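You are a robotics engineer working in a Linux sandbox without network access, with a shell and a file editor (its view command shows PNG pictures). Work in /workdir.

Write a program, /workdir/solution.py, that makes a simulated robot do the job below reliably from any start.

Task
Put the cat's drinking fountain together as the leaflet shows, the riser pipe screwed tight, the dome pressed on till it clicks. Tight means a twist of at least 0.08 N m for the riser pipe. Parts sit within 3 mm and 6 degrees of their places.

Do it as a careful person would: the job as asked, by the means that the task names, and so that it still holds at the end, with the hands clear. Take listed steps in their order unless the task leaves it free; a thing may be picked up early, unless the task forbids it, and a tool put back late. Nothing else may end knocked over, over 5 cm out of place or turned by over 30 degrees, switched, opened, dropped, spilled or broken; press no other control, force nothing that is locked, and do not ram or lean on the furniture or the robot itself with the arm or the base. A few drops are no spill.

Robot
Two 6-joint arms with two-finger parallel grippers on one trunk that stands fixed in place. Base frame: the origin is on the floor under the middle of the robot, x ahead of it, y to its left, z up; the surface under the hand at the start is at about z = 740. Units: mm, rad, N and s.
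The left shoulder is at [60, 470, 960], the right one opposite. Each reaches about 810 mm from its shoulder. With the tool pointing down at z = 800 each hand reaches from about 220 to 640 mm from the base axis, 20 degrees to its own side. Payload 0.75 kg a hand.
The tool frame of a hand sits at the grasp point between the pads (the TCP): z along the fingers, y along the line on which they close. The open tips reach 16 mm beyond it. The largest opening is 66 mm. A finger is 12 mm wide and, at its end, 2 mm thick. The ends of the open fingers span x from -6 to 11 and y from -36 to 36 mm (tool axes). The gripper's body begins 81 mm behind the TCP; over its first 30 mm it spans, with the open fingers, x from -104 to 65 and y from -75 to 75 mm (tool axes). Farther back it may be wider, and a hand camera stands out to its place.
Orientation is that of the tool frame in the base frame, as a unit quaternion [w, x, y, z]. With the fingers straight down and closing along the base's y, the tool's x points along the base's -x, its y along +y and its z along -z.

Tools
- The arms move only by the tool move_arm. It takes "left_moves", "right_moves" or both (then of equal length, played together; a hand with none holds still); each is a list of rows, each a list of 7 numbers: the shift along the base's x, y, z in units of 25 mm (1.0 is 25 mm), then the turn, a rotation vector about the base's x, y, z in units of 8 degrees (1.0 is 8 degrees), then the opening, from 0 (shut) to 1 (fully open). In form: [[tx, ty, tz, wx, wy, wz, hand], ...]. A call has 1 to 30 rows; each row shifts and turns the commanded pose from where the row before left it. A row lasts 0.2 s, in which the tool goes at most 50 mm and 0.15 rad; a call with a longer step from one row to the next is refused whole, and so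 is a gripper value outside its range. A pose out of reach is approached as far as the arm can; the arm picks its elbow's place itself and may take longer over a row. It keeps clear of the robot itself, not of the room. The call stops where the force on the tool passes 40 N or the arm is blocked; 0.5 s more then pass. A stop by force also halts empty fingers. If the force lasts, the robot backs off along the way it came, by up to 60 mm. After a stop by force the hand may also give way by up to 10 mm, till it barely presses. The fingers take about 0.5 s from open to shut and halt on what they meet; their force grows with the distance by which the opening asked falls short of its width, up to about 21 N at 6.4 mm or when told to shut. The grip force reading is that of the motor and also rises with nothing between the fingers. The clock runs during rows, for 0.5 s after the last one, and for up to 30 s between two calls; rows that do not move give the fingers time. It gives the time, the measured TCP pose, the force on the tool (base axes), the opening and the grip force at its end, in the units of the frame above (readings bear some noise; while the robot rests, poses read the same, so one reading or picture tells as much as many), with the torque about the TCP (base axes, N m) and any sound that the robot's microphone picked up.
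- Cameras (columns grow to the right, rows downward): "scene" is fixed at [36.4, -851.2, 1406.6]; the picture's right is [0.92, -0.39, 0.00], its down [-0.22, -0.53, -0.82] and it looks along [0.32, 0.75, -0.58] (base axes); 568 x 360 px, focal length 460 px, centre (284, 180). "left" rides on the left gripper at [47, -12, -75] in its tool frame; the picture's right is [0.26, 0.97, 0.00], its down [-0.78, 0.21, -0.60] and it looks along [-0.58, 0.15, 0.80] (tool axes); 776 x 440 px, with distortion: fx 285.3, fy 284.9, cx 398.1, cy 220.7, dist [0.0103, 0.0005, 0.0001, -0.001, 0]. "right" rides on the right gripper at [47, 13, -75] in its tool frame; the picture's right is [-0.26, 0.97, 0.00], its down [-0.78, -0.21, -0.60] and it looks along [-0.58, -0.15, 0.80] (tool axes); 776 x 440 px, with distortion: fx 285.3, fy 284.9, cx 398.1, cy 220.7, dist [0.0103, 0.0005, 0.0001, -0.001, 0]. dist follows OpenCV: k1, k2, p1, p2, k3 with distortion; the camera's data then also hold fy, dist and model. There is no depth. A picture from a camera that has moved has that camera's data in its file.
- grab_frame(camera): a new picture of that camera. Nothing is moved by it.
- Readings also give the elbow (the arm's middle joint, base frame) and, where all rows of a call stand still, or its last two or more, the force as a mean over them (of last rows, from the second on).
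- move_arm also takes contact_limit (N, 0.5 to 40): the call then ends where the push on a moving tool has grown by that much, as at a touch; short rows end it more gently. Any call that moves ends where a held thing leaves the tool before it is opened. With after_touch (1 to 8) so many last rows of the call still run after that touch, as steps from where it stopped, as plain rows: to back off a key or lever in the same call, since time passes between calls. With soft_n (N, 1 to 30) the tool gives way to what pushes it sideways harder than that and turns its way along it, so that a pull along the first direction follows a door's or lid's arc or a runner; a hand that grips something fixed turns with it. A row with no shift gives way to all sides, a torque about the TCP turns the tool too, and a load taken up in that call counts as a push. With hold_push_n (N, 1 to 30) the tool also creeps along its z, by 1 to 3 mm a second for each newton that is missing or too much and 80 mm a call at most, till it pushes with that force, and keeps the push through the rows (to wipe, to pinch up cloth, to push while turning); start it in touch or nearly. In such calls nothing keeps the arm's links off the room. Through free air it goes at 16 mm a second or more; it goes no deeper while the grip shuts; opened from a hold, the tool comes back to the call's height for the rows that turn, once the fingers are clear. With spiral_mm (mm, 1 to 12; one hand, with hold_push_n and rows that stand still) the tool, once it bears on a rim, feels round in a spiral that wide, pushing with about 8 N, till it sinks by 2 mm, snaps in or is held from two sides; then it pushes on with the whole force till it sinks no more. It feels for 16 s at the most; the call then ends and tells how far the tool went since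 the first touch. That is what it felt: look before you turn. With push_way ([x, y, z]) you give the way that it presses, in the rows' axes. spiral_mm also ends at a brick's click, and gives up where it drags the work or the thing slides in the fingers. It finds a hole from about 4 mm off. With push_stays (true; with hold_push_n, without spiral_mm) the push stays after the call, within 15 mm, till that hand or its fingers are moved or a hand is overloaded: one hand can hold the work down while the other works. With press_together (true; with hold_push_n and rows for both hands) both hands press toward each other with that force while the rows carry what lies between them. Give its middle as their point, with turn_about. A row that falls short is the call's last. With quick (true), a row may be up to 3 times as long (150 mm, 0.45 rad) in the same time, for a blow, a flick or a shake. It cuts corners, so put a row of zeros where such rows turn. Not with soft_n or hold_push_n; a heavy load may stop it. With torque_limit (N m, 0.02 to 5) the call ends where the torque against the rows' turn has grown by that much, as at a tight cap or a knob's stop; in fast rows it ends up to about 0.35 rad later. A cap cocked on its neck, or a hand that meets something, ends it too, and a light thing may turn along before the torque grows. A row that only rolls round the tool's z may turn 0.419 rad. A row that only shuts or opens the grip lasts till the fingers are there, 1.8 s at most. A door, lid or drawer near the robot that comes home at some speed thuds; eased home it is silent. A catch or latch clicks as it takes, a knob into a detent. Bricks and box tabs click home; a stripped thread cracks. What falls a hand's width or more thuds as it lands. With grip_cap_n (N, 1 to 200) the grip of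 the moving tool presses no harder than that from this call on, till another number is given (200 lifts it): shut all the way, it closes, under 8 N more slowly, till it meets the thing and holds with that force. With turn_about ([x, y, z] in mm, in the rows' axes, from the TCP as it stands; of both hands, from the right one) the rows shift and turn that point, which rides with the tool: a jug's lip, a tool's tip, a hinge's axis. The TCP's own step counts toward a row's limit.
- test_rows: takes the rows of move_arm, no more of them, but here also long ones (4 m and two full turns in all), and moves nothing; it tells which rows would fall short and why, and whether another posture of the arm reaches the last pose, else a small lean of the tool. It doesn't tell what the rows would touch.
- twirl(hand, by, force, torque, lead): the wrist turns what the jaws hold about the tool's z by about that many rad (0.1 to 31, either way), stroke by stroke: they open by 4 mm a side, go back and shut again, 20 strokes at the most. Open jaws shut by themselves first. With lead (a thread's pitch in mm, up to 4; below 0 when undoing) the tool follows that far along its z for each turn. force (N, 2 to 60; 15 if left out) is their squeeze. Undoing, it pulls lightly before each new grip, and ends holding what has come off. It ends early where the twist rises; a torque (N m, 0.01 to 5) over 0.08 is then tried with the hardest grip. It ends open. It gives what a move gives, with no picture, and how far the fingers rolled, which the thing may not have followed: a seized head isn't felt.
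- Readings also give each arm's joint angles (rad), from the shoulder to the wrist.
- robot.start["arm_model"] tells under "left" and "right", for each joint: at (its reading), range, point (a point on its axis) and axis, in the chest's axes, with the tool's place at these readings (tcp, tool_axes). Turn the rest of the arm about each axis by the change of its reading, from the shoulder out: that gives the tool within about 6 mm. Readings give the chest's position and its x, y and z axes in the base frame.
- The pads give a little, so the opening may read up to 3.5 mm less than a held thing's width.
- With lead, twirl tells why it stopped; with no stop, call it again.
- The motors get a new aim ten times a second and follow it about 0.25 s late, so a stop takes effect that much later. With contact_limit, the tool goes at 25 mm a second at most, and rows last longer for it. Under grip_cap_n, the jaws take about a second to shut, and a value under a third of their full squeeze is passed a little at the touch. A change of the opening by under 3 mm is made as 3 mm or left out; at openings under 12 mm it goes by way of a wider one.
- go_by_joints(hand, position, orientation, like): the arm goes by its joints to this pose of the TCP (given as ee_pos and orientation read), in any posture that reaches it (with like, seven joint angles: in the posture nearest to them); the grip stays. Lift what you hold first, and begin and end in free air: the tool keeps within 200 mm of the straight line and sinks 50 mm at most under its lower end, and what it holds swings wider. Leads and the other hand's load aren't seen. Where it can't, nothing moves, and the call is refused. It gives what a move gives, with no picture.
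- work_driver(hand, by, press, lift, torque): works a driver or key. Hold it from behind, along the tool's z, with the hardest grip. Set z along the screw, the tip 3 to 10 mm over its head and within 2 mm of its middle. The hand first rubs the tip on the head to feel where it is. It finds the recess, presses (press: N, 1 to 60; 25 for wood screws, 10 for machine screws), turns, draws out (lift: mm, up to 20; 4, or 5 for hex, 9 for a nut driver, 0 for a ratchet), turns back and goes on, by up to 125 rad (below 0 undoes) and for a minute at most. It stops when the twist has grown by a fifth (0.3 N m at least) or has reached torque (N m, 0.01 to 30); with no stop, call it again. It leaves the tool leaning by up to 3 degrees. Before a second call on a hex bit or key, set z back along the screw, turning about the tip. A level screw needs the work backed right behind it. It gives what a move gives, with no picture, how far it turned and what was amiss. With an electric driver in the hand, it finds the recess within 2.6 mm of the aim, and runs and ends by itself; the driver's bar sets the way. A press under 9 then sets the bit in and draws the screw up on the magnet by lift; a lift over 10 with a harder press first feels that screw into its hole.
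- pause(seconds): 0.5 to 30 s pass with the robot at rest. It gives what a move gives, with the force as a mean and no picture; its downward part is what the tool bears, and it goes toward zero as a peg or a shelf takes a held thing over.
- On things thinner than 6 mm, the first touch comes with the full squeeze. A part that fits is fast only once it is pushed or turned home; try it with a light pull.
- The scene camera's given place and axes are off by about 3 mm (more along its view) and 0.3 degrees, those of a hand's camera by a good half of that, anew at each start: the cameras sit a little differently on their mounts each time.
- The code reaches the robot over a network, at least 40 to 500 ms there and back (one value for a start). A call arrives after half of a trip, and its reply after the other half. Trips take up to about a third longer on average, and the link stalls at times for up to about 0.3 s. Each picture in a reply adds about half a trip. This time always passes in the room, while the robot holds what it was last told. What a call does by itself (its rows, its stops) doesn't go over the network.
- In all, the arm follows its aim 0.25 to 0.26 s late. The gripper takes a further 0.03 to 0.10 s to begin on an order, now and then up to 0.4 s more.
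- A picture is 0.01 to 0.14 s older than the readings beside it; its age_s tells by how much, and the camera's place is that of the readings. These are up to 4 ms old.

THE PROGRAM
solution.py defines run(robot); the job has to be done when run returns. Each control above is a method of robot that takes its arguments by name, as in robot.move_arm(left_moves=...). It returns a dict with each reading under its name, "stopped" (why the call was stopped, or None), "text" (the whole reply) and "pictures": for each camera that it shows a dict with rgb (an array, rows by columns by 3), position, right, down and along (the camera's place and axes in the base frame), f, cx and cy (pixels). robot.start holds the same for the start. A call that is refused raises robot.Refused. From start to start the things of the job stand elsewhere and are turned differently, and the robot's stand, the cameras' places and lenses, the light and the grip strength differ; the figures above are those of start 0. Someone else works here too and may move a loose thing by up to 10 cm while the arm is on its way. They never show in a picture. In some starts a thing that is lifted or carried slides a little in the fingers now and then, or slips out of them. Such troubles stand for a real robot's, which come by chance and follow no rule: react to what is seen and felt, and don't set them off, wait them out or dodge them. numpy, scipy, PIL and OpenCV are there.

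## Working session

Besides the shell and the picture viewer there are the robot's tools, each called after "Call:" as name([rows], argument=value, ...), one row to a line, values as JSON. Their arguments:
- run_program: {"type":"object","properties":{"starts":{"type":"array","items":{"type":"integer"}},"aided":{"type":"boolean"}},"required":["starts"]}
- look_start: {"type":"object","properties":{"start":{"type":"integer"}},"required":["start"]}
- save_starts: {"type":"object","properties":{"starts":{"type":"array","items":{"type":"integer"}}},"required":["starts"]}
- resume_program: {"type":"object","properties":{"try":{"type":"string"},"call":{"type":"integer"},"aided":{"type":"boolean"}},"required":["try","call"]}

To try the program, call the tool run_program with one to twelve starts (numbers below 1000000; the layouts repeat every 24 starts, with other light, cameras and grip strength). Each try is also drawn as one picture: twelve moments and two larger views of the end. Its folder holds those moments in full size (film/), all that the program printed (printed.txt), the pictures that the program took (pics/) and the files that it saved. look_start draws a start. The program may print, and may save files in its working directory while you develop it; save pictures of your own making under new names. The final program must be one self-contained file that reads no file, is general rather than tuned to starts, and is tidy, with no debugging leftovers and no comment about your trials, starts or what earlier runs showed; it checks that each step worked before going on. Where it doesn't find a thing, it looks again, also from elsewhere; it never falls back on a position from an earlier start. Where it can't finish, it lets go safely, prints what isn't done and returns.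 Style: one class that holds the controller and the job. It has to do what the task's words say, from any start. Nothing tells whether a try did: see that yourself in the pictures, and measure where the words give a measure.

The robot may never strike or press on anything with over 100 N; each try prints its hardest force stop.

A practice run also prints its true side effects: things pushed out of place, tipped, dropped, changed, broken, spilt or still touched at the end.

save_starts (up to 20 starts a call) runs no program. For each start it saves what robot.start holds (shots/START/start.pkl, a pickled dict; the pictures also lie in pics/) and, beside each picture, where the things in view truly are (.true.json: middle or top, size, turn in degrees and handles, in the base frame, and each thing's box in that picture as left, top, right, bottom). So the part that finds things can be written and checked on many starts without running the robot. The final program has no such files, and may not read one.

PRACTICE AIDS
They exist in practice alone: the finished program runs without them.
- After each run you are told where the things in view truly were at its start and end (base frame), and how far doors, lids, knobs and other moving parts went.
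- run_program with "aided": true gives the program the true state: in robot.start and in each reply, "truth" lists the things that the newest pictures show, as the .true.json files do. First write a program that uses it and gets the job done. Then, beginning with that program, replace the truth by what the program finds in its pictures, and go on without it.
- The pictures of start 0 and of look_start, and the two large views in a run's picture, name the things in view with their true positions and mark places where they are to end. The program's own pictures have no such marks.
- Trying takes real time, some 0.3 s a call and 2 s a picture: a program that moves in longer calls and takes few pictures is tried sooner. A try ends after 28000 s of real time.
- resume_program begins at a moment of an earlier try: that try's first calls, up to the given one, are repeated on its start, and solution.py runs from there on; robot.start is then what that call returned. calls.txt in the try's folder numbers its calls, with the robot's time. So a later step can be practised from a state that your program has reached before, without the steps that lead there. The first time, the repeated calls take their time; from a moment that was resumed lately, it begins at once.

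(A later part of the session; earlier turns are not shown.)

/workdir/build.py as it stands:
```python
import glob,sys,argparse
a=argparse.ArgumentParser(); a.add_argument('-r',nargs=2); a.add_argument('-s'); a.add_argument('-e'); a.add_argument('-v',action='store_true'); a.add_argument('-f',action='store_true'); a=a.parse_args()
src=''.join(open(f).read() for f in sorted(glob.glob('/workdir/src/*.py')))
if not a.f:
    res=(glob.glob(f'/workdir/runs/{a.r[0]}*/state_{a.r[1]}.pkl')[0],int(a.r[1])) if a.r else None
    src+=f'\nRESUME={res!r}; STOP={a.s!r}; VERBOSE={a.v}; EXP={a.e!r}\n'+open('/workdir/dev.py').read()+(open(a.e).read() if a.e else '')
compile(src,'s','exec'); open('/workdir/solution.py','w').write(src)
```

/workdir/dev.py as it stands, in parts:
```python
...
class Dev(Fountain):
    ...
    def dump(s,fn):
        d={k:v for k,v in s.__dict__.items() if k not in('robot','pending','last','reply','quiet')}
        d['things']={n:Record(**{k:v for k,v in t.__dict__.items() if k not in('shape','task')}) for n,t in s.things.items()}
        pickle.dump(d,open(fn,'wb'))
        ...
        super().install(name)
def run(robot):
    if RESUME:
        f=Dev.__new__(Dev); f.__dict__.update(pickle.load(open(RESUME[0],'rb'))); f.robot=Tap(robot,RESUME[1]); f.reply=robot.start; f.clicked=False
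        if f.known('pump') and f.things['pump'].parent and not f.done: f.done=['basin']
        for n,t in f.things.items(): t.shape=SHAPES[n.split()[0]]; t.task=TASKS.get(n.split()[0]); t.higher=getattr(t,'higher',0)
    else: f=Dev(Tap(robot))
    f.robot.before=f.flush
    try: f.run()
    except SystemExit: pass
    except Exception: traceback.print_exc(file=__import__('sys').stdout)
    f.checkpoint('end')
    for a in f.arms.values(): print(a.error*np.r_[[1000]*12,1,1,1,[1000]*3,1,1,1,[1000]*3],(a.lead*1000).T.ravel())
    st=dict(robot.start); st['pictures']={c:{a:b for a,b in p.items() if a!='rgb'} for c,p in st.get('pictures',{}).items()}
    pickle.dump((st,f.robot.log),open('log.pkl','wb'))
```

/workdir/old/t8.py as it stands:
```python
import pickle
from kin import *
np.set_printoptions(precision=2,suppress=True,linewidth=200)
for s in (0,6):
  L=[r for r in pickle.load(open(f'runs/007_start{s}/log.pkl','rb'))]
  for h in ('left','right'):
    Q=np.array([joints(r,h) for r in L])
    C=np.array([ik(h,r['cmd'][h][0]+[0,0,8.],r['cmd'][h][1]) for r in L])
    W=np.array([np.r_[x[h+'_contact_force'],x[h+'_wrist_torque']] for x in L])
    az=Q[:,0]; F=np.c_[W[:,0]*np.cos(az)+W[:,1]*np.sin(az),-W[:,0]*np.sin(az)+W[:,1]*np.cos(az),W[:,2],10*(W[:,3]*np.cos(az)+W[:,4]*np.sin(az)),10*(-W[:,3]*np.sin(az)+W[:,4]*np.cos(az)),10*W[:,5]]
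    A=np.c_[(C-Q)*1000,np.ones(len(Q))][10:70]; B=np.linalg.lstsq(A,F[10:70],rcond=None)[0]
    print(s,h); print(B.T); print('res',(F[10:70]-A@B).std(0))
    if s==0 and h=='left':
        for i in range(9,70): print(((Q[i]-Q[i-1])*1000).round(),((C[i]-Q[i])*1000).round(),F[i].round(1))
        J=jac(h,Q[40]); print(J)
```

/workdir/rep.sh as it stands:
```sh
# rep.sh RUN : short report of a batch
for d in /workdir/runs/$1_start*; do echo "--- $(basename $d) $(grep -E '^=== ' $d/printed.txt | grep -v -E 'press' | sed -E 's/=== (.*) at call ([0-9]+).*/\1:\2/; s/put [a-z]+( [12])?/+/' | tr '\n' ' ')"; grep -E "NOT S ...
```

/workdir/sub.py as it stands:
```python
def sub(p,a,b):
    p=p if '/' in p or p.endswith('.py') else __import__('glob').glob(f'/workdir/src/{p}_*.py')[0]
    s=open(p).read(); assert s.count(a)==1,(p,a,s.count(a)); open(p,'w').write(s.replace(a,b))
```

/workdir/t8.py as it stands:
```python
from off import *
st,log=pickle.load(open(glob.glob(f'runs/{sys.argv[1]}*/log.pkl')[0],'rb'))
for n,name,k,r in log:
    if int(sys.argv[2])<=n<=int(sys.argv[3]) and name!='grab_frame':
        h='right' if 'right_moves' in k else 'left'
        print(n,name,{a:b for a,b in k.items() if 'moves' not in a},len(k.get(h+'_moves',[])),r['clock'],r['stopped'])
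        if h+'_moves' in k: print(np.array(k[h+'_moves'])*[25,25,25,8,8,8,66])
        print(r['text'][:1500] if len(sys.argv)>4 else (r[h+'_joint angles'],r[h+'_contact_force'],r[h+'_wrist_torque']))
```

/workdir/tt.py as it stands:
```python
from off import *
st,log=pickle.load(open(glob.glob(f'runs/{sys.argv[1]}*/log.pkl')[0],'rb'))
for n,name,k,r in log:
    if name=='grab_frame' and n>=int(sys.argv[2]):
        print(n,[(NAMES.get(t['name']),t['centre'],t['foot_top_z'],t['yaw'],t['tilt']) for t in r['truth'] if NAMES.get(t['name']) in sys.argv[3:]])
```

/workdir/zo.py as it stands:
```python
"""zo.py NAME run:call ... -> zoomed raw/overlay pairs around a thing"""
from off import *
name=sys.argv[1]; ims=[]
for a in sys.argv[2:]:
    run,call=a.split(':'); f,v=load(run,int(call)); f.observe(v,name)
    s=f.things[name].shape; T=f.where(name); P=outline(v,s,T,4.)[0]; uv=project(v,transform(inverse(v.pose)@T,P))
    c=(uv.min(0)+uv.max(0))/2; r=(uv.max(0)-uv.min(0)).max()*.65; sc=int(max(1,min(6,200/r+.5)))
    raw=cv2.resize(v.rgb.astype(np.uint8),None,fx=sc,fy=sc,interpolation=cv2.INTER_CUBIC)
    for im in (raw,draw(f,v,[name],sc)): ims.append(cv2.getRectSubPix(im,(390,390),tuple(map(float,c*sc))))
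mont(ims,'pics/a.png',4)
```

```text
truly, at the start (base frame, mm): fountain basin middle [555.0, 20.0, 771.0], turned 53.0 degrees; water pump middle [485.0, 224.0, 764.0], turned -82.0 degrees; foam block middle [417.0, 308.0, 759.0], turned 12.0 degrees; foam block middle [417.0, 207.0, 759.0], turned -84.0 degrees; filter deck middle [603.0, 307.0, 752.0], turned -90.0 degrees; carbon filter middle [343.0, 397.0, 747.0], turned -156.0 degrees; carbon filter middle [278.0, 253.0, 747.0], turned -20.0 degrees; drinking dish middle [600.0, -273.0, 757.0], turned -90.0 degrees; spacer middle [483.0, -303.0, 755.0], turned -90.0 degrees; cascade saucer middle [448.0, -201.0, 753.0], turned -90.0 degrees; riser pipe middle [423.0, -295.0, 791.0], turned -90.0 degrees; bubbler dome middle [445.0, -365.0, 755.0], turned -90.0 degrees; filter tray middle [535.0, 307.0, 745.0], turned -90.0 degrees; dish tray middle [535.0, -273.0, 749.0], turned -90.0 degrees
truly, at the end (base frame, mm): fountain basin middle [315.0, -3.0, 771.0], turned 51.0 degrees; filter deck middle [315.0, -3.0, 790.0], turned -129.0 degrees; carbon filter middle [350.0, 41.0, 793.0], turned 51.0 degrees; carbon filter middle [280.0, -46.0, 794.0], turned -129.0 degrees; drinking dish middle [315.0, -2.0, 809.0], turned -129.0 degrees; spacer middle [314.0, -3.0, 833.0], turned -60.0 degrees; cascade saucer middle [314.0, -3.0, 853.0], turned -60.0 degrees; riser pipe middle [315.0, -3.0, 826.0], turned 117.0 degrees; bubbler dome middle [315.0, -3.0, 874.0], turned -59.0 degrees; filter tray middle [535.0, 307.0, 745.0], turned -90.0 degrees; dish tray middle [535.0, -273.0, 749.0], turned -90.0 degrees
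-9.0, 1.9] t 770.1 
   [427] right grip 46.6 gap 46.9 0.1
   [428] right at [317.5   0.4 928.2] miss [-0.1  0.1 -1.5 -0.3 -0.   0.1] gap 46.9 F [0.5, 0.6, -4.6] t 774.0 
   [429] right at [316.5  -0.  953. ] miss [-1.  -0.5 -0.2  0.3 -0.   0.1] gap 65.9 F [-0.3, 0.7, -3.5] t 775.4 
   [430] right saw dish:314/0.81 saucer:98/1.00 dome:66/0.91 S 4 cam [ 0.  -0.   0.2 -0.  -0.1 -0. ]
      dome off seat [ 0.3  0.8  1.1 -0.2  0.1  0. ]
      truth spacer [315.0, -3.0, 833.0] [822.0, 844.0] -61.0 0 err [ 3.7  1.6 -2.1] 82.3
      truth saucer [315.0, -4.0, 853.0] [844.0, 862.0] -60.0 0 err [ 2.9  1.9 -0. ] 81.2
      truth dome [315.0, -3.0, 875.0] [864.0, 887.0] -59.0 0 err [2.7 1.9 1. ] 80.7
=== press at call 430, t 775.4
   [431] right at [318.    2.  918.5] miss [-1.1 -0.6  0.5  0.3 -0.2 -0.1] gap 0.0 F [0.9, 2.0, 3.3] t 778.1 
   [432] right at [317.8   0.3 903.9] miss [-1.3 -2.3 -3.  -0.8  0.3 -0.2] gap 0.0 F [-4.0, -8.4, 1.4] t 780.0 
   [433] right at [318.6   1.6 904. ] miss [-0.5 -1.   1.  -0.4  0.  -0.2] gap 0.0 F [1.5, 2.8, 2.9] t 781.4 
   [436] move_arm None ['heard: snap']
   [437] right at [318.8   3.  922.5] miss [ -0.5   0.  -30.5  -0.3   0.3  -0.1] gap 0.0 F [-4.6, -7.0, -1.2] t 790.8 
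   [438] right at [318.    3.3 948.1] miss [-0.8  0.4  0.6 -0.1 -0.1  0.3] gap 65.9 F [2.0, 4.7, -2.4] t 792.5 
   [439] right saw dish:323/0.80 saucer:100/1.00 dome:67/0.96 S 16 cam [ 0.3 -0.1  0.2 -0.1  0.   0. ]
      dome off seat [ 0.4  0.5  0.7 -0.4  0.3  0.1]
   [440] left grip 66.0 gap 65.9 0.1
   [441] left at [290.8 399.9 990.5] miss [ 0.8 -0.1  0.5 -0.1 -0.1  0.1] gap 65.9 F [-0.2, -0.1, 2.9] t 795.2 
   [442] right grip 66.0 gap 65.9 0.0
   [443] right at [ 285.5 -397.3  991.4] miss [-4.1  2.5  1.6 -0.  -0.6  0.6] gap 65.9 F [3.8, 2.5, 0.8] t 799.9 
The fountain is put together.
      truth spacer [314.0, -3.0, 833.0] [822.0, 844.0] -60.0 0 err [ 4.5  1.8 -2. ] 81.3
      truth saucer [314.0, -3.0, 853.0] [844.0, 862.0] -60.0 0 err [ 3.6  1.  -0. ] 81.3
      truth dome [315.0, -3.0, 874.0] [863.0, 886.0] -59.0 0 err [2.5 1.9 1.6] 80.7
=== end at call 443, t 799.9
[ 1.8 -1.3 -2.8  4.6 -3.6 22.   0.  -0.3 -0.5  1.1 -1.3  0.   0.6  2.2  0.3  2.1  1.1  1.3 -0.   0.   0.   0.   0.   0. ] [ 3.9  5.3 -7.   0.2 -6.9  5.8  4.  14.1  6.3  2.7  1.   5.2]
[ -2.6   1.3 -16.1  20.2   2.2  18.7   0.   -0.6  -2.5  -0.9   5.4   0.    0.   -0.4  -1.6  -1.8  -3.3  -2.6   0.   -0.    0.   -0.   -0.    0. ] [-5.   0.5  0.4  2.5 -1.3 -0.4  2.7 14.   6.9  1.1  1.9  3.1]

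start 14: the program ran to its end; ended at 851 s after 418 calls; force stops 0; side effects: none; picture: runs/032_start14/film.png
truly, at the start (base frame, mm): fountain basin middle [553.0, -74.0, 771.0], turned -110.0 degrees; water pump middle [491.0, 121.0, 764.0], turned -79.0 degrees; foam block middle [279.0, 172.0, 755.0], turned 104.0 degrees; foam block middle [424.0, 101.0, 759.0], turned -81.0 degrees; filter deck middle [604.0, 210.0, 752.0], turned -87.0 degrees; carbon filter middle [449.0, 296.0, 751.0], turned -90.0 degrees; carbon filter middle [483.0, 206.0, 751.0], turned 14.0 degrees; drinking dish middle [600.0, -373.0, 757.0], turned -90.0 degrees; spacer middle [469.0, -408.0, 755.0], turned 31.0 degrees; cascade saucer middle [448.0, -301.0, 753.0], turned -90.0 degrees; riser pipe middle [423.0, -395.0, 791.0], turned -90.0 degrees; bubbler dome middle [445.0, -465.0, 755.0], turned -90.0 degrees; filter tray middle [537.0, 207.0, 745.0], turned -87.0 degrees; dish tray middle [535.0, -373.0, 749.0], turned -90.0 degrees
truly, at the end (base frame, mm): fountain basin middle [321.0, -23.0, 771.0], turned -111.0 degrees; filter deck middle [322.0, -22.0, 790.0], turned -111.0 degrees; carbon filter middle [342.0, 29.0, 794.0], turned 69.0 degrees; carbon filter middle [301.0, -74.0, 794.0], turned 69.0 degrees; drinking dish middle [321.0, -22.0, 809.0], turned -111.0 degrees; spacer middle [321.0, -23.0, 833.0], turned 73.0 degrees; cascade saucer middle [321.0, -23.0, 853.0], turned -52.0 degrees; riser pipe middle [321.0, -23.0, 826.0], turned 155.0 degrees; bubbler dome middle [321.0, -23.0, 874.0], turned -24.0 degrees; dish tray middle [535.0, -373.0, 749.0], turned -90.0 degrees; filter tray middle [537.0, 207.0, 745.0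], turned -87.0 degrees
 grip 46.6 gap 47.0 0.0
   [403] right at [326.  -15.8 922.4] miss [ 0.8  0.9 -2.4 -0.2  0.1 -0. ] gap 47.0 F [0.5, 0.4, -3.7] t 821.9 
   [404] right at [326.6 -15.2 948.1] miss [ 0.5  0.6  0.7  0.2 -0.1  0. ] gap 66.0 F [-0.1, 0.2, -2.8] t 823.6 
   [405] right saw dish:314/0.84 saucer:88/1.00 dome:68/0.91 S 9 cam [-0.   0.3  0.1  0.  -0.   0. ]
      dome off seat [ 0.2  0.2  1.4 -0.3 -0.1  0.1]
      truth spacer [321.0, -22.0, 833.0] [822.0, 844.0] 73.0 0 err [ 2.8 -0.3 -1.1] -34.7
      truth saucer [321.0, -23.0, 853.0] [844.0, 862.0] -52.0 0 err [ 2.5 -0.5  0.8] -89.9
      truth dome [321.0, -23.0, 876.0] [864.0, 887.0] -24.0 0 err [2.5 0.4 1.5] -87.8
=== press at call 405, t 823.6
   [406] right at [324.3 -17.5 918.2] miss [-0.7  1.4 -0.3  0.1  0.2  0. ] gap 0.0 F [0.2, -0.4, 1.9] t 826.7 
   [407] right at [324.  -18.2 907.2] miss [-1.   0.6 -0.3 -0.   0.3  0. ] gap 0.0 F [0.6, 2.4, 2.0] t 828.7 
   [408] right at [324.6 -17.7 904.4] miss [-0.4  1.2  0.9  0.2  0.1 -0. ] gap 0.0 F [2.7, 4.2, 0.9] t 830.7 
   [411] move_arm None ['heard: snap']
   [412] right at [325.4 -19.  927.7] miss [  0.4  -0.  -25.7   0.1  -0.2   0.1] gap 0.0 F [-4.9, -8.9, -1.8] t 840.9 
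   [413] right at [325.7 -19.  949.3] miss [ 0.3 -0.1 -3.4 -0.5  0.1  0.1] gap 65.5 F [-0.1, 1.5, -3.0] t 842.5 
   [414] right saw dish:330/0.85 saucer:101/1.00 dome:67/0.93 S 11 cam [ 0.2  0.1 -0.  -0.   0.  -0. ]
      dome off seat [ 0.2  0.   1.2 -0.4 -0.2  0.2]
   [415] left grip 66.0 gap 66.0 0.0
   [416] left at [290.5 401.  989.4] miss [ 0.5  1.  -0.6  0.3  0.2 -0.2] gap 66.0 F [-5.0, 2.0, -2.8] t 846.0 
   [417] right grip 66.0 gap 65.5 0.1
   [418] right at [ 291.3 -400.7  990.8] miss [ 1.4 -0.7  0.9  0.   0.1 -0. ] gap 65.5 F [3.9, 2.5, 1.6] t 850.9 
The fountain is put together.
      truth spacer [321.0, -23.0, 833.0] [822.0, 844.0] 73.0 0 err [ 2.7  0.8 -1.1] -34.8
      truth saucer [321.0, -23.0, 853.0] [844.0, 862.0] -52.0 0 err [ 2.3 -0.6  0.8] -89.9
      truth dome [321.0, -23.0, 874.0] [863.0, 885.0] -24.0 0 err [2.4 0.3 2.3] -87.5
=== end at call 418, t 850.9
[ -0.8  -1.6  -1.3  -6.7 -15.4 102.3   0.    0.1   0.2   2.9  -0.5   0.   -1.3   0.3  -0.9   2.9   2.3  -0.7  -0.    0.    0.    0.    0.    0. ] [ 1.7  1.3 -4.5 -2.2 -0.7  2.1  4.8 12.4  9.3  2.8  3.5  6.7]
[-26.4  -3.   -0.8  58.9   4.3 -39.9   0.    0.5  -0.8   6.8   0.4   0.   -1.2   0.8  -0.7  -1.   -0.2   1.3   0.    0.    0.    0.    0.    0. ] [ 1.5 -6.1  2.4 -0.8 -3.3  4.5  8.6 12.4  9.2  1.9  2.6  4.2]

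start 20: the program ran to its end; ended at 765 s after 442 calls; force stops 0; side effects: none; picture: runs/032_start20/film.png
truly, at the start (base frame, mm): fountain basin middle [526.0, -66.0, 771.0], turned -77.0 degrees; water pump middle [477.0, 124.0, 764.0], turned -83.0 degrees; foam block middle [422.0, 164.0, 759.0], turned -143.0 degrees; foam block middle [409.0, 107.0, 759.0], turned -85.0 degrees; filter deck middle [596.0, 205.0, 752.0], turned -91.0 degrees; carbon filter middle [445.0, 300.0, 751.0], turned -94.0 degrees; carbon filter middle [445.0, 223.0, 751.0], turned -88.0 degrees; drinking dish middle [610.0, -388.0, 757.0], turned -93.0 degrees; spacer middle [251.0, -370.0, 751.0], turned -150.0 degrees; cascade saucer middle [461.0, -309.0, 753.0], turned -93.0 degrees; riser pipe middle [432.0, -402.0, 791.0], turned -93.0 degrees; bubbler dome middle [450.0, -473.0, 755.0], turned -93.0 degrees; filter tray middle [528.0, 206.0, 745.0], turned -91.0 degrees; dish tray middle [545.0, -385.0, 749.0], turned -93.0 degrees
truly, at the end (base frame, mm): fountain basin middle [294.0, 6.0, 771.0], turned -77.0 degrees; filter deck middle [294.0, 7.0, 790.0], turned -77.0 degrees; carbon filter middle [281.0, 60.0, 794.0], turned -77.0 degrees; carbon filter middle [306.0, -48.0, 794.0], turned -77.0 degrees; drinking dish middle [294.0, 7.0, 809.0], turned -77.0 degrees; spacer middle [294.0, 6.0, 833.0], turned -73.0 degrees; cascade saucer middle [294.0, 5.0, 853.0], turned -48.0 degrees; riser pipe middle [294.0, 6.0, 826.0], turned 136.0 degrees; bubbler dome middle [294.0, 6.0, 874.0], turned -101.0 degrees; dish tray middle [545.0, -385.0, 749.0], turned -93.0 degrees; filter tray middle [528.0, 206.0, 745.0], turned -91.0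 degrees
gap 46.5 0.0
   [428] right at [297.9   8.1 924.6] miss [ 0.1 -0.3 -0.4 -0.2  0.1 -0.1] gap 46.5 F [-0.2, 0.5, -4.0] t 742.2 
   [429] right at [297.2   7.5 950. ] miss [-0.7 -0.6  0.3  0.  -0.  -0. ] gap 65.3 F [1.3, 1.1, -3.9] t 743.7 
   [430] right saw dish:378/0.88 saucer:100/1.00 dome:67/0.94 S 15 cam [-0.1  0.2  0.2 -0.  -0.1 -0. ]
      dome off seat [-0.5  0.   2.   0.6  0.3 -0.1]
      truth spacer [294.0, 6.0, 833.0] [822.0, 844.0] -74.0 0 err [ 3.6 -0.6 -0.2] -32.7
      truth saucer [294.0, 6.0, 853.0] [844.0, 862.0] -48.0 0 err [ 3.1 -1.1  0.5] -89.3
      truth dome [294.0, 6.0, 875.0] [864.0, 887.0] -101.0 0 err [ 2.9 -1.   1.8] 83.8
=== press at call 430, t 743.7
   [431] right at [298.    8.5 919.4] miss [-1.1  0.5  0.6  0.4  0.   0.1] gap 0.0 F [-0.4, 2.6, 2.9] t 746.2 
   [432] right at [297.9   7.9 907.8] miss [-1.2 -0.1 -0.   0.1  0.1  0. ] gap 0.0 F [0.1, 1.5, 2.7] t 748.0 
   [433] right at [298.    8.1 903.9] miss [-1.   0.2  0.2  0.1  0.2  0. ] gap 0.0 F [-1.6, -2.7, 2.8] t 749.6 
   [435] move_arm None ['heard: snap']
   [436] right at [297.9   7.2 935. ] miss [ -1.2  -0.8 -18.7   0.    0.2  -0. ] gap 0.0 F [-5.0, -7.7, -2.3] t 756.6 
   [437] right at [298.4   6.2 958.1] miss [ 0.5 -1.  -1.9 -0.5 -0.1 -0.1] gap 66.0 F [0.1, -0.1, -3.0] t 758.1 
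   [438] right saw dish:381/0.90 saucer:95/1.00 dome:64/0.95 S 19 cam [-0.   0.   0.3 -0.1  0.  -0.1]
      dome off seat [-0.4  0.1  1.8  0.5  0.5 -0. ]
   [439] left grip 66.0 gap 66.0 0.0
   [440] left at [291.5 400.4 992.6] miss [ 1.5  0.4  2.6 -0.2 -0.4 -0.3] gap 66.0 F [-3.6, 1.4, -1.1] t 760.8 
   [441] right grip 66.0 gap 66.0 0.1
   [442] right at [ 289.9 -396.5  990.5] miss [-0.3  3.3  0.8 -0.1 -0.1  0. ] gap 66.0 F [4.3, 2.3, 0.7] t 765.2 
The fountain is put together.
      truth spacer [294.0, 6.0, 833.0] [822.0, 844.0] -73.0 0 err [ 3.7 -0.4 -0.2] -33.6
      truth saucer [294.0, 5.0, 853.0] [844.0, 862.0] -48.0 0 err [ 3.1 -0.1  0.5] -89.2
      truth dome [294.0, 6.0, 874.0] [863.0, 886.0] -101.0 0 err [ 3.  -0.8  2.6] 84.0
=== end at call 442, t 765.2
[ 17.8  -1.6  -1.3 -31.1   0.  -50.7   0.    0.   -0.4  -6.   -3.8   0.   -0.8   0.8  -2.   -0.4   1.8  -0.8   0.   -0.    0.    0.    0.    0. ] [  1.9   6.9 -12.6  -2.    1.1   6.3   4.2  11.4   9.4   2.1   3.    5.3]
[ 18.9  -0.9  -4.3 -40.2 -34.4 -38.    0.    0.1  -1.4   1.5  -0.2   0.   -0.1   1.3  -1.3  -1.1   2.5   0.   -0.   -0.    0.   -0.1  -0.   -0. ] [-2.5 -2.1  0.1  4.5 -1.6 -6.5  3.5 13.9  7.8  1.2  1.4  4.4]

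start 21: the program ran to its end; ended at 550 s after 315 calls; force stops 0; side effects: none; picture: runs/032_start21/film.png
truly, at the start (base frame, mm): fountain basin middle [568.0, 107.0, 771.0], turned -155.0 degrees; water pump middle [488.0, 302.0, 764.0], turned -81.0 degrees; foam block middle [347.0, 363.0, 755.0], turned 32.0 degrees; foam block middle [420.0, 284.0, 759.0], turned -83.0 degrees; filter deck middle [604.0, 388.0, 752.0], turned -89.0 degrees; carbon filter middle [451.0, 477.0, 751.0], turned -92.0 degrees; carbon filter middle [452.0, 400.0, 751.0], turned -86.0 degrees; drinking dish middle [600.0, -173.0, 757.0], turned -90.0 degrees; spacer middle [483.0, -203.0, 755.0], turned -90.0 degrees; cascade saucer middle [448.0, -101.0, 753.0], turned -90.0 degrees; riser pipe middle [423.0, -195.0, 791.0], turned -90.0 degrees; bubbler dome middle [445.0, -265.0, 755.0], turned -90.0 degrees; dish tray middle [535.0, -173.0, 749.0], turned -90.0 degrees; filter tray middle [536.0, 386.0, 745.0], turned -89.0 degrees
truly, at the end (base frame, mm): fountain basin middle [315.0, -6.0, 771.0], turned -122.0 degrees; filter deck middle [315.0, -5.0, 790.0], turned -122.0 degrees; carbon filter middle [451.0, 477.0, 751.0], turned -92.0 degrees; carbon filter middle [452.0, 400.0, 751.0], turned -86.0 degrees; drinking dish middle [600.0, -173.0, 757.0], turned -90.0 degrees; spacer middle [483.0, -203.0, 755.0], turned -90.0 degrees; cascade saucer middle [448.0, -101.0, 753.0], turned -90.0 degrees; riser pipe middle [315.0, -6.0, 826.0], turned 112.0 degrees; bubbler dome middle [445.0, -265.0, 755.0], turned -90.0 degrees; filter tray middle [536.0, 386.0, 745.0], turned -89.0 degrees; dish tray middle [535.0, -173.0, 749.0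], turned -90.0 degrees
[303] left at [321.   -4.9 829.5] miss [-0.3  0.7  0.6  0.   0.  -0.1] gap 28.3 F [-4.2, 9.2, -0.3] t 532.4 
   [304] left saw deck:232/0.77 pipe:86/0.71 spacer:44/0.95 S 9 cam [ 0.3 -0.2  0.3  0.1  0.1  0. ]
      deck off seat [-0.1  0.2 26.   0.1  0.1 -0.1]
   [305] left at [321.2  -5.6 817.1] miss [-0.  -0.1  1.2 -0.1 -0.1 -0.1] gap 28.3 F [0.7, -1.8, 1.7] t 534.9 
   [306] left saw basin:33/0.82 deck:229/0.83 pipe:114/0.70 S 1 cam [ 0.   0.  -0.1 -0.   0.  -0. ]
      deck off seat [-0.  -0.1 13.2 -0.1 -0.  -0.1]
   [307] left at [321.6  -5.7 805.2] miss [ 0.3 -0.1  4.3 -0.4 -0.2 -0.1] gap 28.3 F [-1.1, 3.5, 6.0] t 537.4 
   [308] left grip 37 gap 37.2 0.2
   [309] left at [321.5  -6.  851.4] miss [ 0.3 -0.3  2.5 -0.2 -0.1  0. ] gap 37.2 F [-0.2, 0.2, -2.9] t 540.6 
   [310] left at [321.5  -5.4 878.1] miss [-0.   0.6  1.7 -0.3 -0.1  0. ] gap 66.1 F [0.5, -0.1, -3.0] t 542.0 
   [311] left saw basin:96/1.00 deck:375/0.98 dish:264/0.89 saucer:83/1.00 pipe:58/0.95 dome:32/0.91 spacer:43/0.98 S 4 cam [-0.2 -0.  -0.1  0.  -0.  -0. ]
      deck off seat [-0.2  0.2  1.2  0.2  0.2  0.1]
      truth pipe [315.0, -6.0, 826.0] [778.0, 873.0] 112.0 0 err [3.8 3.8 1.8] -83.9
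      truth deck [315.0, -5.0, 790.0] [782.0, 799.0] -122.0 0 err [3.6 2.9 1. ] 0.5
      truth filter 1 [451.0, 477.0, 751.0] [744.0, 759.0] -92.0 0 err [-2.3  5.1  0.9] 1.0
=== filter 1 at call 311, t 542.0
I can't reach the filter 1
   [312] left grip 66.0 gap 66.1 0.1
   [313] left at [289.6 400.3 991.5] miss [-0.5  0.3  1.6  0.1 -0.3 -0.1] gap 66.1 F [3.8, -2.5, 2.2] t 547.6 
   [314] right grip 66.0 gap 65.5 0.1
   [315] right at [ 292.4 -400.3  988.1] miss [ 2.3 -0.2 -2.   0.3  0.1 -0.2] gap 65.5 F [-1.1, -1.6, -1.2] t 549.7 
Not done: filter 1, filter 2, dish, spacer, saucer, dome
      truth pipe [315.0, -6.0, 826.0] [778.0, 873.0] 112.0 0 err [3.8 3.8 1.8] -83.9
      truth deck [315.0, -5.0, 790.0] [782.0, 799.0] -122.0 0 err [3.6 2.9 1. ] 0.5
      truth filter 1 [451.0, 477.0, 751.0] [744.0, 759.0] -92.0 0 err [-2.3  5.1  0.9] 1.0
=== end at call 315, t 549.7
[ 25.8 -11.1  11.3 -40.   -6.3 -26.    0.    0.4  -0.4   6.7  -1.5   0.    0.5   2.8  -1.8   2.1   0.6  -2.9  -0.    0.    0.    0.    0.    0. ] [-3.6 -1.4  1.4 -0.1 -5.9  4.5  6.4 13.1  9.2  1.1  2.7  4. ]
[ -0.3  -2.7  -4.2  37.3 -40.7 -12.    0.    0.2  -0.4   1.8   0.8   0.   -0.5  -0.8   4.9  -4.8   2.    0.6   0.   -0.    0.    0.    0.   -0. ] [  7.2  -6.6  17.1  -1.3 -13.4  -2.4   4.7  11.6   5.4   2.3   2.3   3.2]
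```

```bash
cd /workdir; python - <<'E'
from sub import sub
sub('dev.py',"def run(robot):\n","def run(robot):\n    import sys; real=sys.stdout; sys.stdout=open('log.txt','w',buffering=1)\n")
sub('dev.py',"    pickle.dump((st,f.robot.log),open('log.pkl','wb'))","    pickle.dump((st,f.robot.log),open('log.pkl','wb'))\n    sys.stdout=real; print('done up to',f.done[-1:])")
E
for d in runs/03[12]_*; do cp $d/printed.txt $d/log.txt; done; sed -i 's/printed.txt/log.txt/g' rep.sh ev.py; bash rep.sh 032 | cut -c1-330
```

```text
--- 032_start10 basin:18 pump:31 end:64 
   [34] NOT SEEN pump
   [40] NOT SEEN pump
   [46] NOT SEEN pump
   [52] NOT SEEN pump
   [58] NOT SEEN pump
I can't get a good look at the pump
Not done: pump, foam 1, foam 2, pipe, deck, filter 1, filter 2, dish, spacer, saucer, dome
--- 032_start11 basin:21 pump:50 +:60 foam 1:74 +:85 foam 2:100 +:109 pipe:124 +:134 deck:229 +:242 filter 1:266 +:276 filter 2:291 +:300 dish:314 +:326 spacer:350 +:360 saucer:378 +:389 dome:409 +:419 end:443 
The fountain is put together.
--- 032_start14 basin:38 pump:49 +:60 foam 1:74 +:84 foam 2:99 +:109 pipe:123 +:133 deck:200 +:214 filter 1:236 +:245 filter 2:260 +:269 dish:283 +:296 spacer:324 +:335 saucer:357 +:366 dome:384 +:394 end:418 
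The fountain is put together.
--- 032_start2 basin:18 pump:41 +:56 +:70 foam 1:84 +:93 foam 2:107 +:116 pipe:130 +:141 deck:215 +:229 filter 1:253 +:263 filter 2:277 +:288 dish:318 +:332 spacer:356 +:366 saucer:386 +:395 dome:413 +:422 end:445 
   [23] NOT SEEN basin
   [43] NOT SEEN pump
   [57] move_arm stopped in row 5 (left hand): the held thing left the tool; the commanded pose is now the measured one ['stopped in row 5 (left hand): the held thing lef
the pump slipped out of the fingers
The fountain is put together.
--- 032_start20 basin:18 pump:44 +:53 foam 1:67 +:76 foam 2:90 +:99 pipe:114 +:125 deck:221 +:234 filter 1:258 +:267 filter 2:281 +:291 dish:305 +:319 spacer:345 +:356 saucer:380 +:390 dome:410 +:419 end:442 
The fountain is put together.
--- 032_start21 basin:18 pump:45 +:55 +:79 +:102 foam 1:116 +:126 foam 2:141 +:150 pipe:165 +:175 deck:269 +:281 filter 1:311 end:315 
I can't reach the filter 1
Not done: filter 1, filter 2, dish, spacer, saucer, dome
--- 032_start25 basin:44 pump:74 +:95 foam 1:109 +:118 foam 2:132 +:141 pipe:156 +:169 deck:247 +:259 filter 1:283 +:302 filter 2:316 +:325 dish:339 end:350 
   [46] NOT SEEN basin
   [76] NOT SEEN pump
   [82] NOT SEEN pump
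   [291] move_arm stopped in row 6 (left hand): the held thing left the tool; the commanded pose is now the measured one ['stopped in row 6 (left hand): the held thing le
the filter 1 slipped out of the fingers
   [350] move_arm stopped in row 6 (right hand): the held thing left the tool; the commanded pose is now the measured one ['stopped in row 6 (right hand): the held thing 
the dish slipped out of the fingers
Traceback (most recent call last):
ValueError: matmul: Input operand 1 does not have enough dimensions (has 0, gufunc core with signature (n?,k),(k,m?)->(n?,m?) requires 1)
--- 032_start4 basin:18 pump:30 +:42 foam 1:56 +:65 foam 2:79 +:88 pipe:102 +:112 deck:184 +:196 filter 1:228 +:237 filter 2:251 +:262 dish:276 +:288 spacer:310 +:319 saucer:337 +:347 dome:373 +:382 end:405 
   [27] move_arm None ["right hand out of reach, approached as far as the arm can: row 1 (row 1: the arm can't take that pose from this posture; short by 0.0 mm and 0.052
The fountain is put together.
--- 032_start5 basin:18 pump:31 +:41 foam 1:55 +:66 foam 2:80 +:89 pipe:104 +:114 deck:193 +:205 filter 1:229 +:239 filter 2:253 +:262 dish:276 +:290 spacer:316 +:325 saucer:343 +:353 dome:371 +:381 end:407 
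The fountain is put together.
--- 032_start6 basin:18 pump:32 +:47 foam 1:61 +:70 foam 2:84 +:93 pipe:107 +:118 end:209 
   [34] NOT SEEN pump
   [155] NOT SEEN pipe
   [160] NOT SEEN pipe
I can't find the pipe
Not done: pipe, deck, filter 1, filter 2, dish, spacer, saucer, dome
--- 032_start8 basin:21 pump:35 +:47 foam 1:61 +:70 foam 2:84 +:93 pipe:108 +:119 deck:196 +:210 filter 1:234 +:246 filter 2:260 +:271 dish:285 +:298 spacer:322 +:331 saucer:353 +:362 dome:380 +:389 end:415 
   [32] move_arm None ["right hand out of reach, approached as far as the arm can: row 1 (row 1: the arm can't take that pose from this posture; short by 0.0 mm and 0.07 
The fountain is put together.
--- 032_start9 basin:21 pump:37 +:49 +:106 +:164 +:220 end:271 
I can't fit the pump
Not done: pump, foam 1, foam 2, pipe, deck, filter 1, filter 2, dish, spacer, saucer, dome
```

```bash
cd /workdir; sed -n '/\[42\]/,/=== put pump at call 70/p' runs/032_start2/log.txt | cut -c1-180 | grep -v plan; OMP_NUM_THREADS=1 python tt.py 032_start2 41 pump | head -12; grep -E "^ +\[(28[6-9]|29[0-3]|34[6-9]|350)\]" runs/032_start25/log.txt | cut -c1-180;  OMP_NUM_THREADS=1 python t8.py 032_start2 57 57 | cut -c1-200
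```

```text
   [42] left at [538.4 216.6 823.1] miss [ 3.8 -1.2  2.2 -0.1 -0.7  0.3] gap 65.9 F [0.8, -0.8, 1.8] t 101.0 
   [43] left saw deck:246/0.96 foam 2:39/1.00 S 7 cam [-0.5  0.1 -1.2 -0.   0.  -0.1]
   [43] NOT SEEN pump
   [44] left at [535.3 216.8 947.8] miss [ 0.5 -0.9  1.5 -0.  -0.6 -0.2] gap 65.9 F [-0.1, 0.3, -2.7] t 104.5 
   [45] left saw deck:237/1.00 foam 2:28/0.96 S 2 cam [ 0.2  0.1 -0.3  0.1 -0.   0. ]
   [46] left at [ 302.7  269.8 1004.3] miss [ 2.6 -0.2  3.7  0.3  0.1 -0.1] gap 65.9 F [4.9, -3.2, 0.6] t 108.7 
   [47] left saw deck:285/0.98 filter 1:86/0.99 filter 2:47/0.96 foam 1:22/0.95 foam 2:21/0.90 S 1 cam [ 0.1 -0.   0.1 -0.  -0.  -0. ]
   [47] left saw pump:41/0.88 S 0 cam [-0.  0.  0. -0. -0. -0.]
   [48] left at [483.4 259.5 822.3] miss [ 1.2 -1.6  1.2 -0.5 -0.5  0.5] gap 65.9 F [-0.4, -0.2, 2.5] t 114.2 
   [49] left saw deck:149/0.95 filter 1:130/1.00 foam 1:49/1.00 foam 2:50/1.00 S 6 cam [-0.4 -0.2 -0.4 -0.   0.  -0.1]
   [49] left saw pump:102/0.63 S 2 cam [-0.1  0.1  0.2 -0.   0.   0. ]
   [50] left at [481.  261.  787.6] miss [-1.8 -0.4 -2.2  0.2  0.2 -0.2] gap 51.8 F [-3.9, 2.0, 2.3] t 117.2 
   [51] left saw deck:53/0.96 filter 1:173/1.00 foam 1:54/1.00 foam 2:44/1.00 pump:134/0.76 S 4 cam [-0.  -0.2 -0.1 -0.  -0.  -0. ]
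   [52] left at [483.9 260.  776.2] miss [ 1.  -1.2  0.4  0.1 -0.   0.2] gap 51.8 F [-4.7, 3.4, 2.2] t 119.9 
   [53] left grip 0 gap 35.3 25.9
   [54] left at [485.2 258.6 799.9] miss [-0.3 -0.5 -1.3 -0.1 -0.1 -0. ] gap 35.3 F [-0.1, -0.5, -4.7] t 123.9 
   [55] left at [485.6 258.  828.8] miss [ 0.4 -0.6 -1.2 -0.1 -0.1  0.1] gap 35.3 F [0.7, 0.3, -4.8] t 125.9 
   [56] left saw deck:177/0.98 filter 1:121/1.00 foam 1:47/0.98 pump:112/0.96 S 5 cam [-0.2  0.3 -0.5 -0.   0.  -0. ]
      truth basin [337.0, 20.0, 771.0] [740.0, 802.0] 159.0 0 err [-1.4 -1.9 -0.1] -0.5
      truth pump [485.0, 267.0, 818.0] [797.0, 838.0] -82.0 0 err [-0.3 -2.   0. ] 0.2
=== put pump at call 56, t 125.9
   [57] move_arm stopped in row 5 (left hand): the held thing left the tool; the commanded pose is now the measured one ['stopped in row 5 (left hand): the held thing left the tool
the pump slipped out of the fingers
   [58] left at [299.7 271.7 996.5] miss [-0.5  1.7 -3.8 -0.7  0.6 -0.2] gap 65.5 F [5.5, -3.3, 0.4] t 133.0 
   [59] left saw deck:285/0.96 filter 1:88/0.99 filter 2:43/0.98 foam 1:22/1.00 foam 2:21/0.95 S 1 cam [ 0.2  0.   0.1  0.  -0.   0. ]
   [59] left saw pump:42/0.86 S 0 cam [-0.  0.  0. -0. -0. -0.]
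   [60] left at [488.3 259.1 815.5] miss [-1.4  0.2 -5.5  0.7  0.7 -0.4] gap 65.5 F [0.9, 0.8, 2.0] t 138.4 
   [61] left saw deck:125/0.96 filter 1:157/0.99 foam 1:39/0.90 foam 2:34/1.00 S 3 cam [-0.  -0.3 -0.5 -0.   0.  -0.1]
   [61] left saw pump:107/0.64 S 2 cam [-0.1  0.1  0.2 -0.   0.   0. ]
   [62] left at [488.7 257.8 784.6] miss [-2.  -1.3 -5.3  0.1  0.8 -0.6] gap 51.5 F [0.7, -0.1, 2.8] t 141.2 
   [63] left saw deck:47/1.00 filter 1:184/1.00 foam 1:37/1.00 foam 2:29/1.00 S 3 cam [-0.  -0.2 -0.2  0.   0.  -0. ]
   [63] left saw pump:138/0.67 S 2 cam [-0.   0.1 -0.  -0.   0.  -0. ]
   [64] left at [489.8 257.7 773.2] miss [-0.9 -1.5 -2.6  0.1  0.4 -0.5] gap 51.5 F [0.3, -1.4, 2.1] t 144.1 
   [65] left at [490.6 258.5 772.8] miss [-0.1 -0.6 -3.   0.3  0.1 -0.2] gap 51.5 F [6.6, -3.2, -3.1] t 145.7 
   [66] left at [488.8 258.7 773.7] miss [-1.9 -0.4 -2.1  0.1  0.2 -0.2] gap 51.5 F [6.8, -4.0, -2.7] t 147.3 
   [67] left grip 0 gap 35.3 26.3
   [68] left at [486.4 260.  796.8] miss [-2.6  0.7 -2.2  0.2  0.5 -0.1] gap 35.3 F [0.2, -1.4, -5.0] t 150.8 
   [69] left at [483.6 261.9 824.4] miss [-2.8  1.8 -2.4  0.3  0.2  0.1] gap 35.3 F [0.7, 0.3, -4.1] t 153.1 
   [70] left saw deck:157/0.97 filter 1:172/1.00 foam 1:49/1.00 pump:110/0.94 S 3 cam [-0.1  0.1 -0.2 -0.   0.   0. ]
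      truth basin [337.0, 20.0, 771.0] [740.0, 802.0] 159.0 0 err [-1.4 -1.9 -0.1] -0.5
      truth pump [483.0, 268.0, 815.0] [795.0, 836.0] -72.0 1 err [-0.2 -2.3 -0.2] -0.2
=== put pump at call 70, t 153.1
45 [('pump', [488.0, 302.0, 764.0], [744.0, 785.0], -81.0, 0)]
48 [('pump', [488.0, 302.0, 764.0], [744.0, 785.0], -81.0, 0)]
50 [('pump', [488.0, 302.0, 764.0], [744.0, 785.0], -81.0, 0)]
55 [('pump', [486.0, 302.0, 817.0], [796.0, 837.0], -80.0, 0)]
57 [('pump', [317.0, -5.0, 798.0], [777.0, 818.0], -122.0, 1)]
59 [('pump', [313.0, -5.0, 785.0], [759.0, 811.0], -123.0, 12)]
64 [('pump', [315.0, -6.0, 769.0], [747.0, 790.0], -122.0, 2)]
69 [('pump', [315.0, -6.0, 766.0], [746.0, 787.0], -122.0, 0)]
72 [('pump', [315.0, -6.0, 766.0], [746.0, 787.0], -122.0, 0)]
74 [('pump', [315.0, -6.0, 766.0], [746.0, 787.0], -122.0, 0)]
79 [('pump', [314.0, -8.0, 816.0], [795.0, 837.0], -122.0, 0)]
81 [('pump', [316.0, -8.0, 796.0], [775.0, 817.0], -123.0, 1)]
   [286] left at [479.9 272.4 783.2] miss [ 0.  -0.7  0.4 -0.1 -0.1 -0.3] gap 61.0 F [-0.7, -0.2, 2.7] t 579.6 
   [287] left saw filter 1:265/1.00 filter 2:94/0.84 S 3 cam [-0.2  0.2  0.1  0.  -0.1 -0. ]
   [288] left at [479.8 272.9 767.6] miss [-0.1 -0.1 -1.3  0.1  0.1 -0.4] gap 61.0 F [-1.8, 0.6, 2.5] t 582.3 
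   [289] left grip 0 gap 44.2 11.4
   [290] left at [481.  270.7 794.3] miss [ 0.7 -1.   1.4 -0.1  0.1 -0.2] gap 44.2 F [1.1, -1.5, -4.5] t 586.2 
   [291] move_arm stopped in row 6 (left hand): the held thing left the tool; the commanded pose is now the measured one ['stopped in row 6 (left hand): the held thing left the too
   [292] left at [299.7 269.9 998.7] miss [-0.4  0.  -1.1  0.2  0.4 -0.2] gap 65.8 F [5.3, -3.4, 0.3] t 592.1 
   [293] left saw basin:20/0.60 deck:30/1.00 filter 2:86/0.91 S 2 cam [-0.1 -0.   0.4 -0.1  0.  -0. ]
   [293] left saw filter 1:90/0.91 S 0 cam [ 0. -0. -0.  0.  0. -0.]
   [346] right saw dish:286/0.84 S 2 cam [ 0.  -0.  -0.3 -0.  -0.   0. ]
   [347] right at [ 659.6 -340.8  773. ] miss [-0.2  1.  -0.9  0.3 -0.1 -0.1] gap 45.9 F [-13.2, -1.8, 2.0] t 696.7 
   [348] right grip 0 gap 28.6 28.8
   [349] right at [ 658.6 -341.4  793.1] miss [-1.5 -0.3 -5.3 -0.2  0.3  0.1] gap 28.3 F [7.2, 0.7, -6.6] t 700.0 
   [350] move_arm stopped in row 6 (right hand): the held thing left the tool; the commanded pose is now the measured one ['stopped in row 6 (right hand): the held thing left the t
```

```bash
cd /workdir; python - <<'E'
import re
for p in ('off.py','tt.py','t8.py','mo.py','ev.py','build.py'):
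    s=open(p).read()
    s=re.sub(r"glob\.glob\(f'(/workdir/)?runs/\{([^}]*)\}\*([^']*)'\)\[0\]",r"sorted(glob.glob(f'/workdir/runs/{\2}*\3'),key=len)[0]",s)
    open(p,'w').write(s)
E
grep -n "glob" off.py tt.py t8.py mo.py ev.py build.py | cut -c1-170; OMP_NUM_THREADS=1 python zo.py pump 032_start10:34 032_start10:40 032_start2:49 032_start2:63 032_start9:261 032_start25:76 && echo built
```

```text
off.py:2:import pickle,json,time,sys,glob
off.py:3:src=''.join(open(f).read() for f in sorted(glob.glob('/workdir/src/*.py')))
off.py:34:    d=sorted(glob.glob(f'/workdir/runs/{run}*'),key=len)[0]
off.py:37:    k=[e[0] for e in grabs].index(call); files=sorted([f for f in glob.glob(d+'/pics/*.png') if not f.split('/')[-1].startswith('000')],key=lambda f:int(f.split
tt.py:2:st,log=pickle.load(open(sorted(glob.glob(f'/workdir/runs/{sys.argv[1]}*/log.pkl'),key=len)[0],'rb'))
t8.py:2:st,log=pickle.load(open(sorted(glob.glob(f'/workdir/runs/{sys.argv[1]}*/log.pkl'),key=len)[0],'rb'))
mo.py:1:import sys,cv2,numpy as np,glob
mo.py:2:d=sorted(glob.glob(f'/workdir/runs/{sys.argv[1]}*'),key=len)[0]; ims=[cv2.imread(f'{d}/ov/{int(n):03d}.jpg') for n in sys.argv[2:]]
ev.py:5:    d=sorted(glob.glob(f'/workdir/runs/{run}*'),key=len)[0]; txt=open(d+'/log.txt').read()
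ev.py:9:        if n.split()[0]==name.split()[0]: out+=[(n,c) for c in range(a+1,b+1) if glob.glob(d+f'/st/{c:03d}.pkl')]
build.py:1:import glob,sys,argparse
build.py:3:src=''.join(open(f).read() for f in sorted(glob.glob('/workdir/src/*.py')))
build.py:5:    res=(sorted(glob.glob(f'/workdir/runs/{a.r[0]}*/state_{a.r[1]}.pkl'),key=len)[0],int(a.r[1])) if a.r else None
built
```

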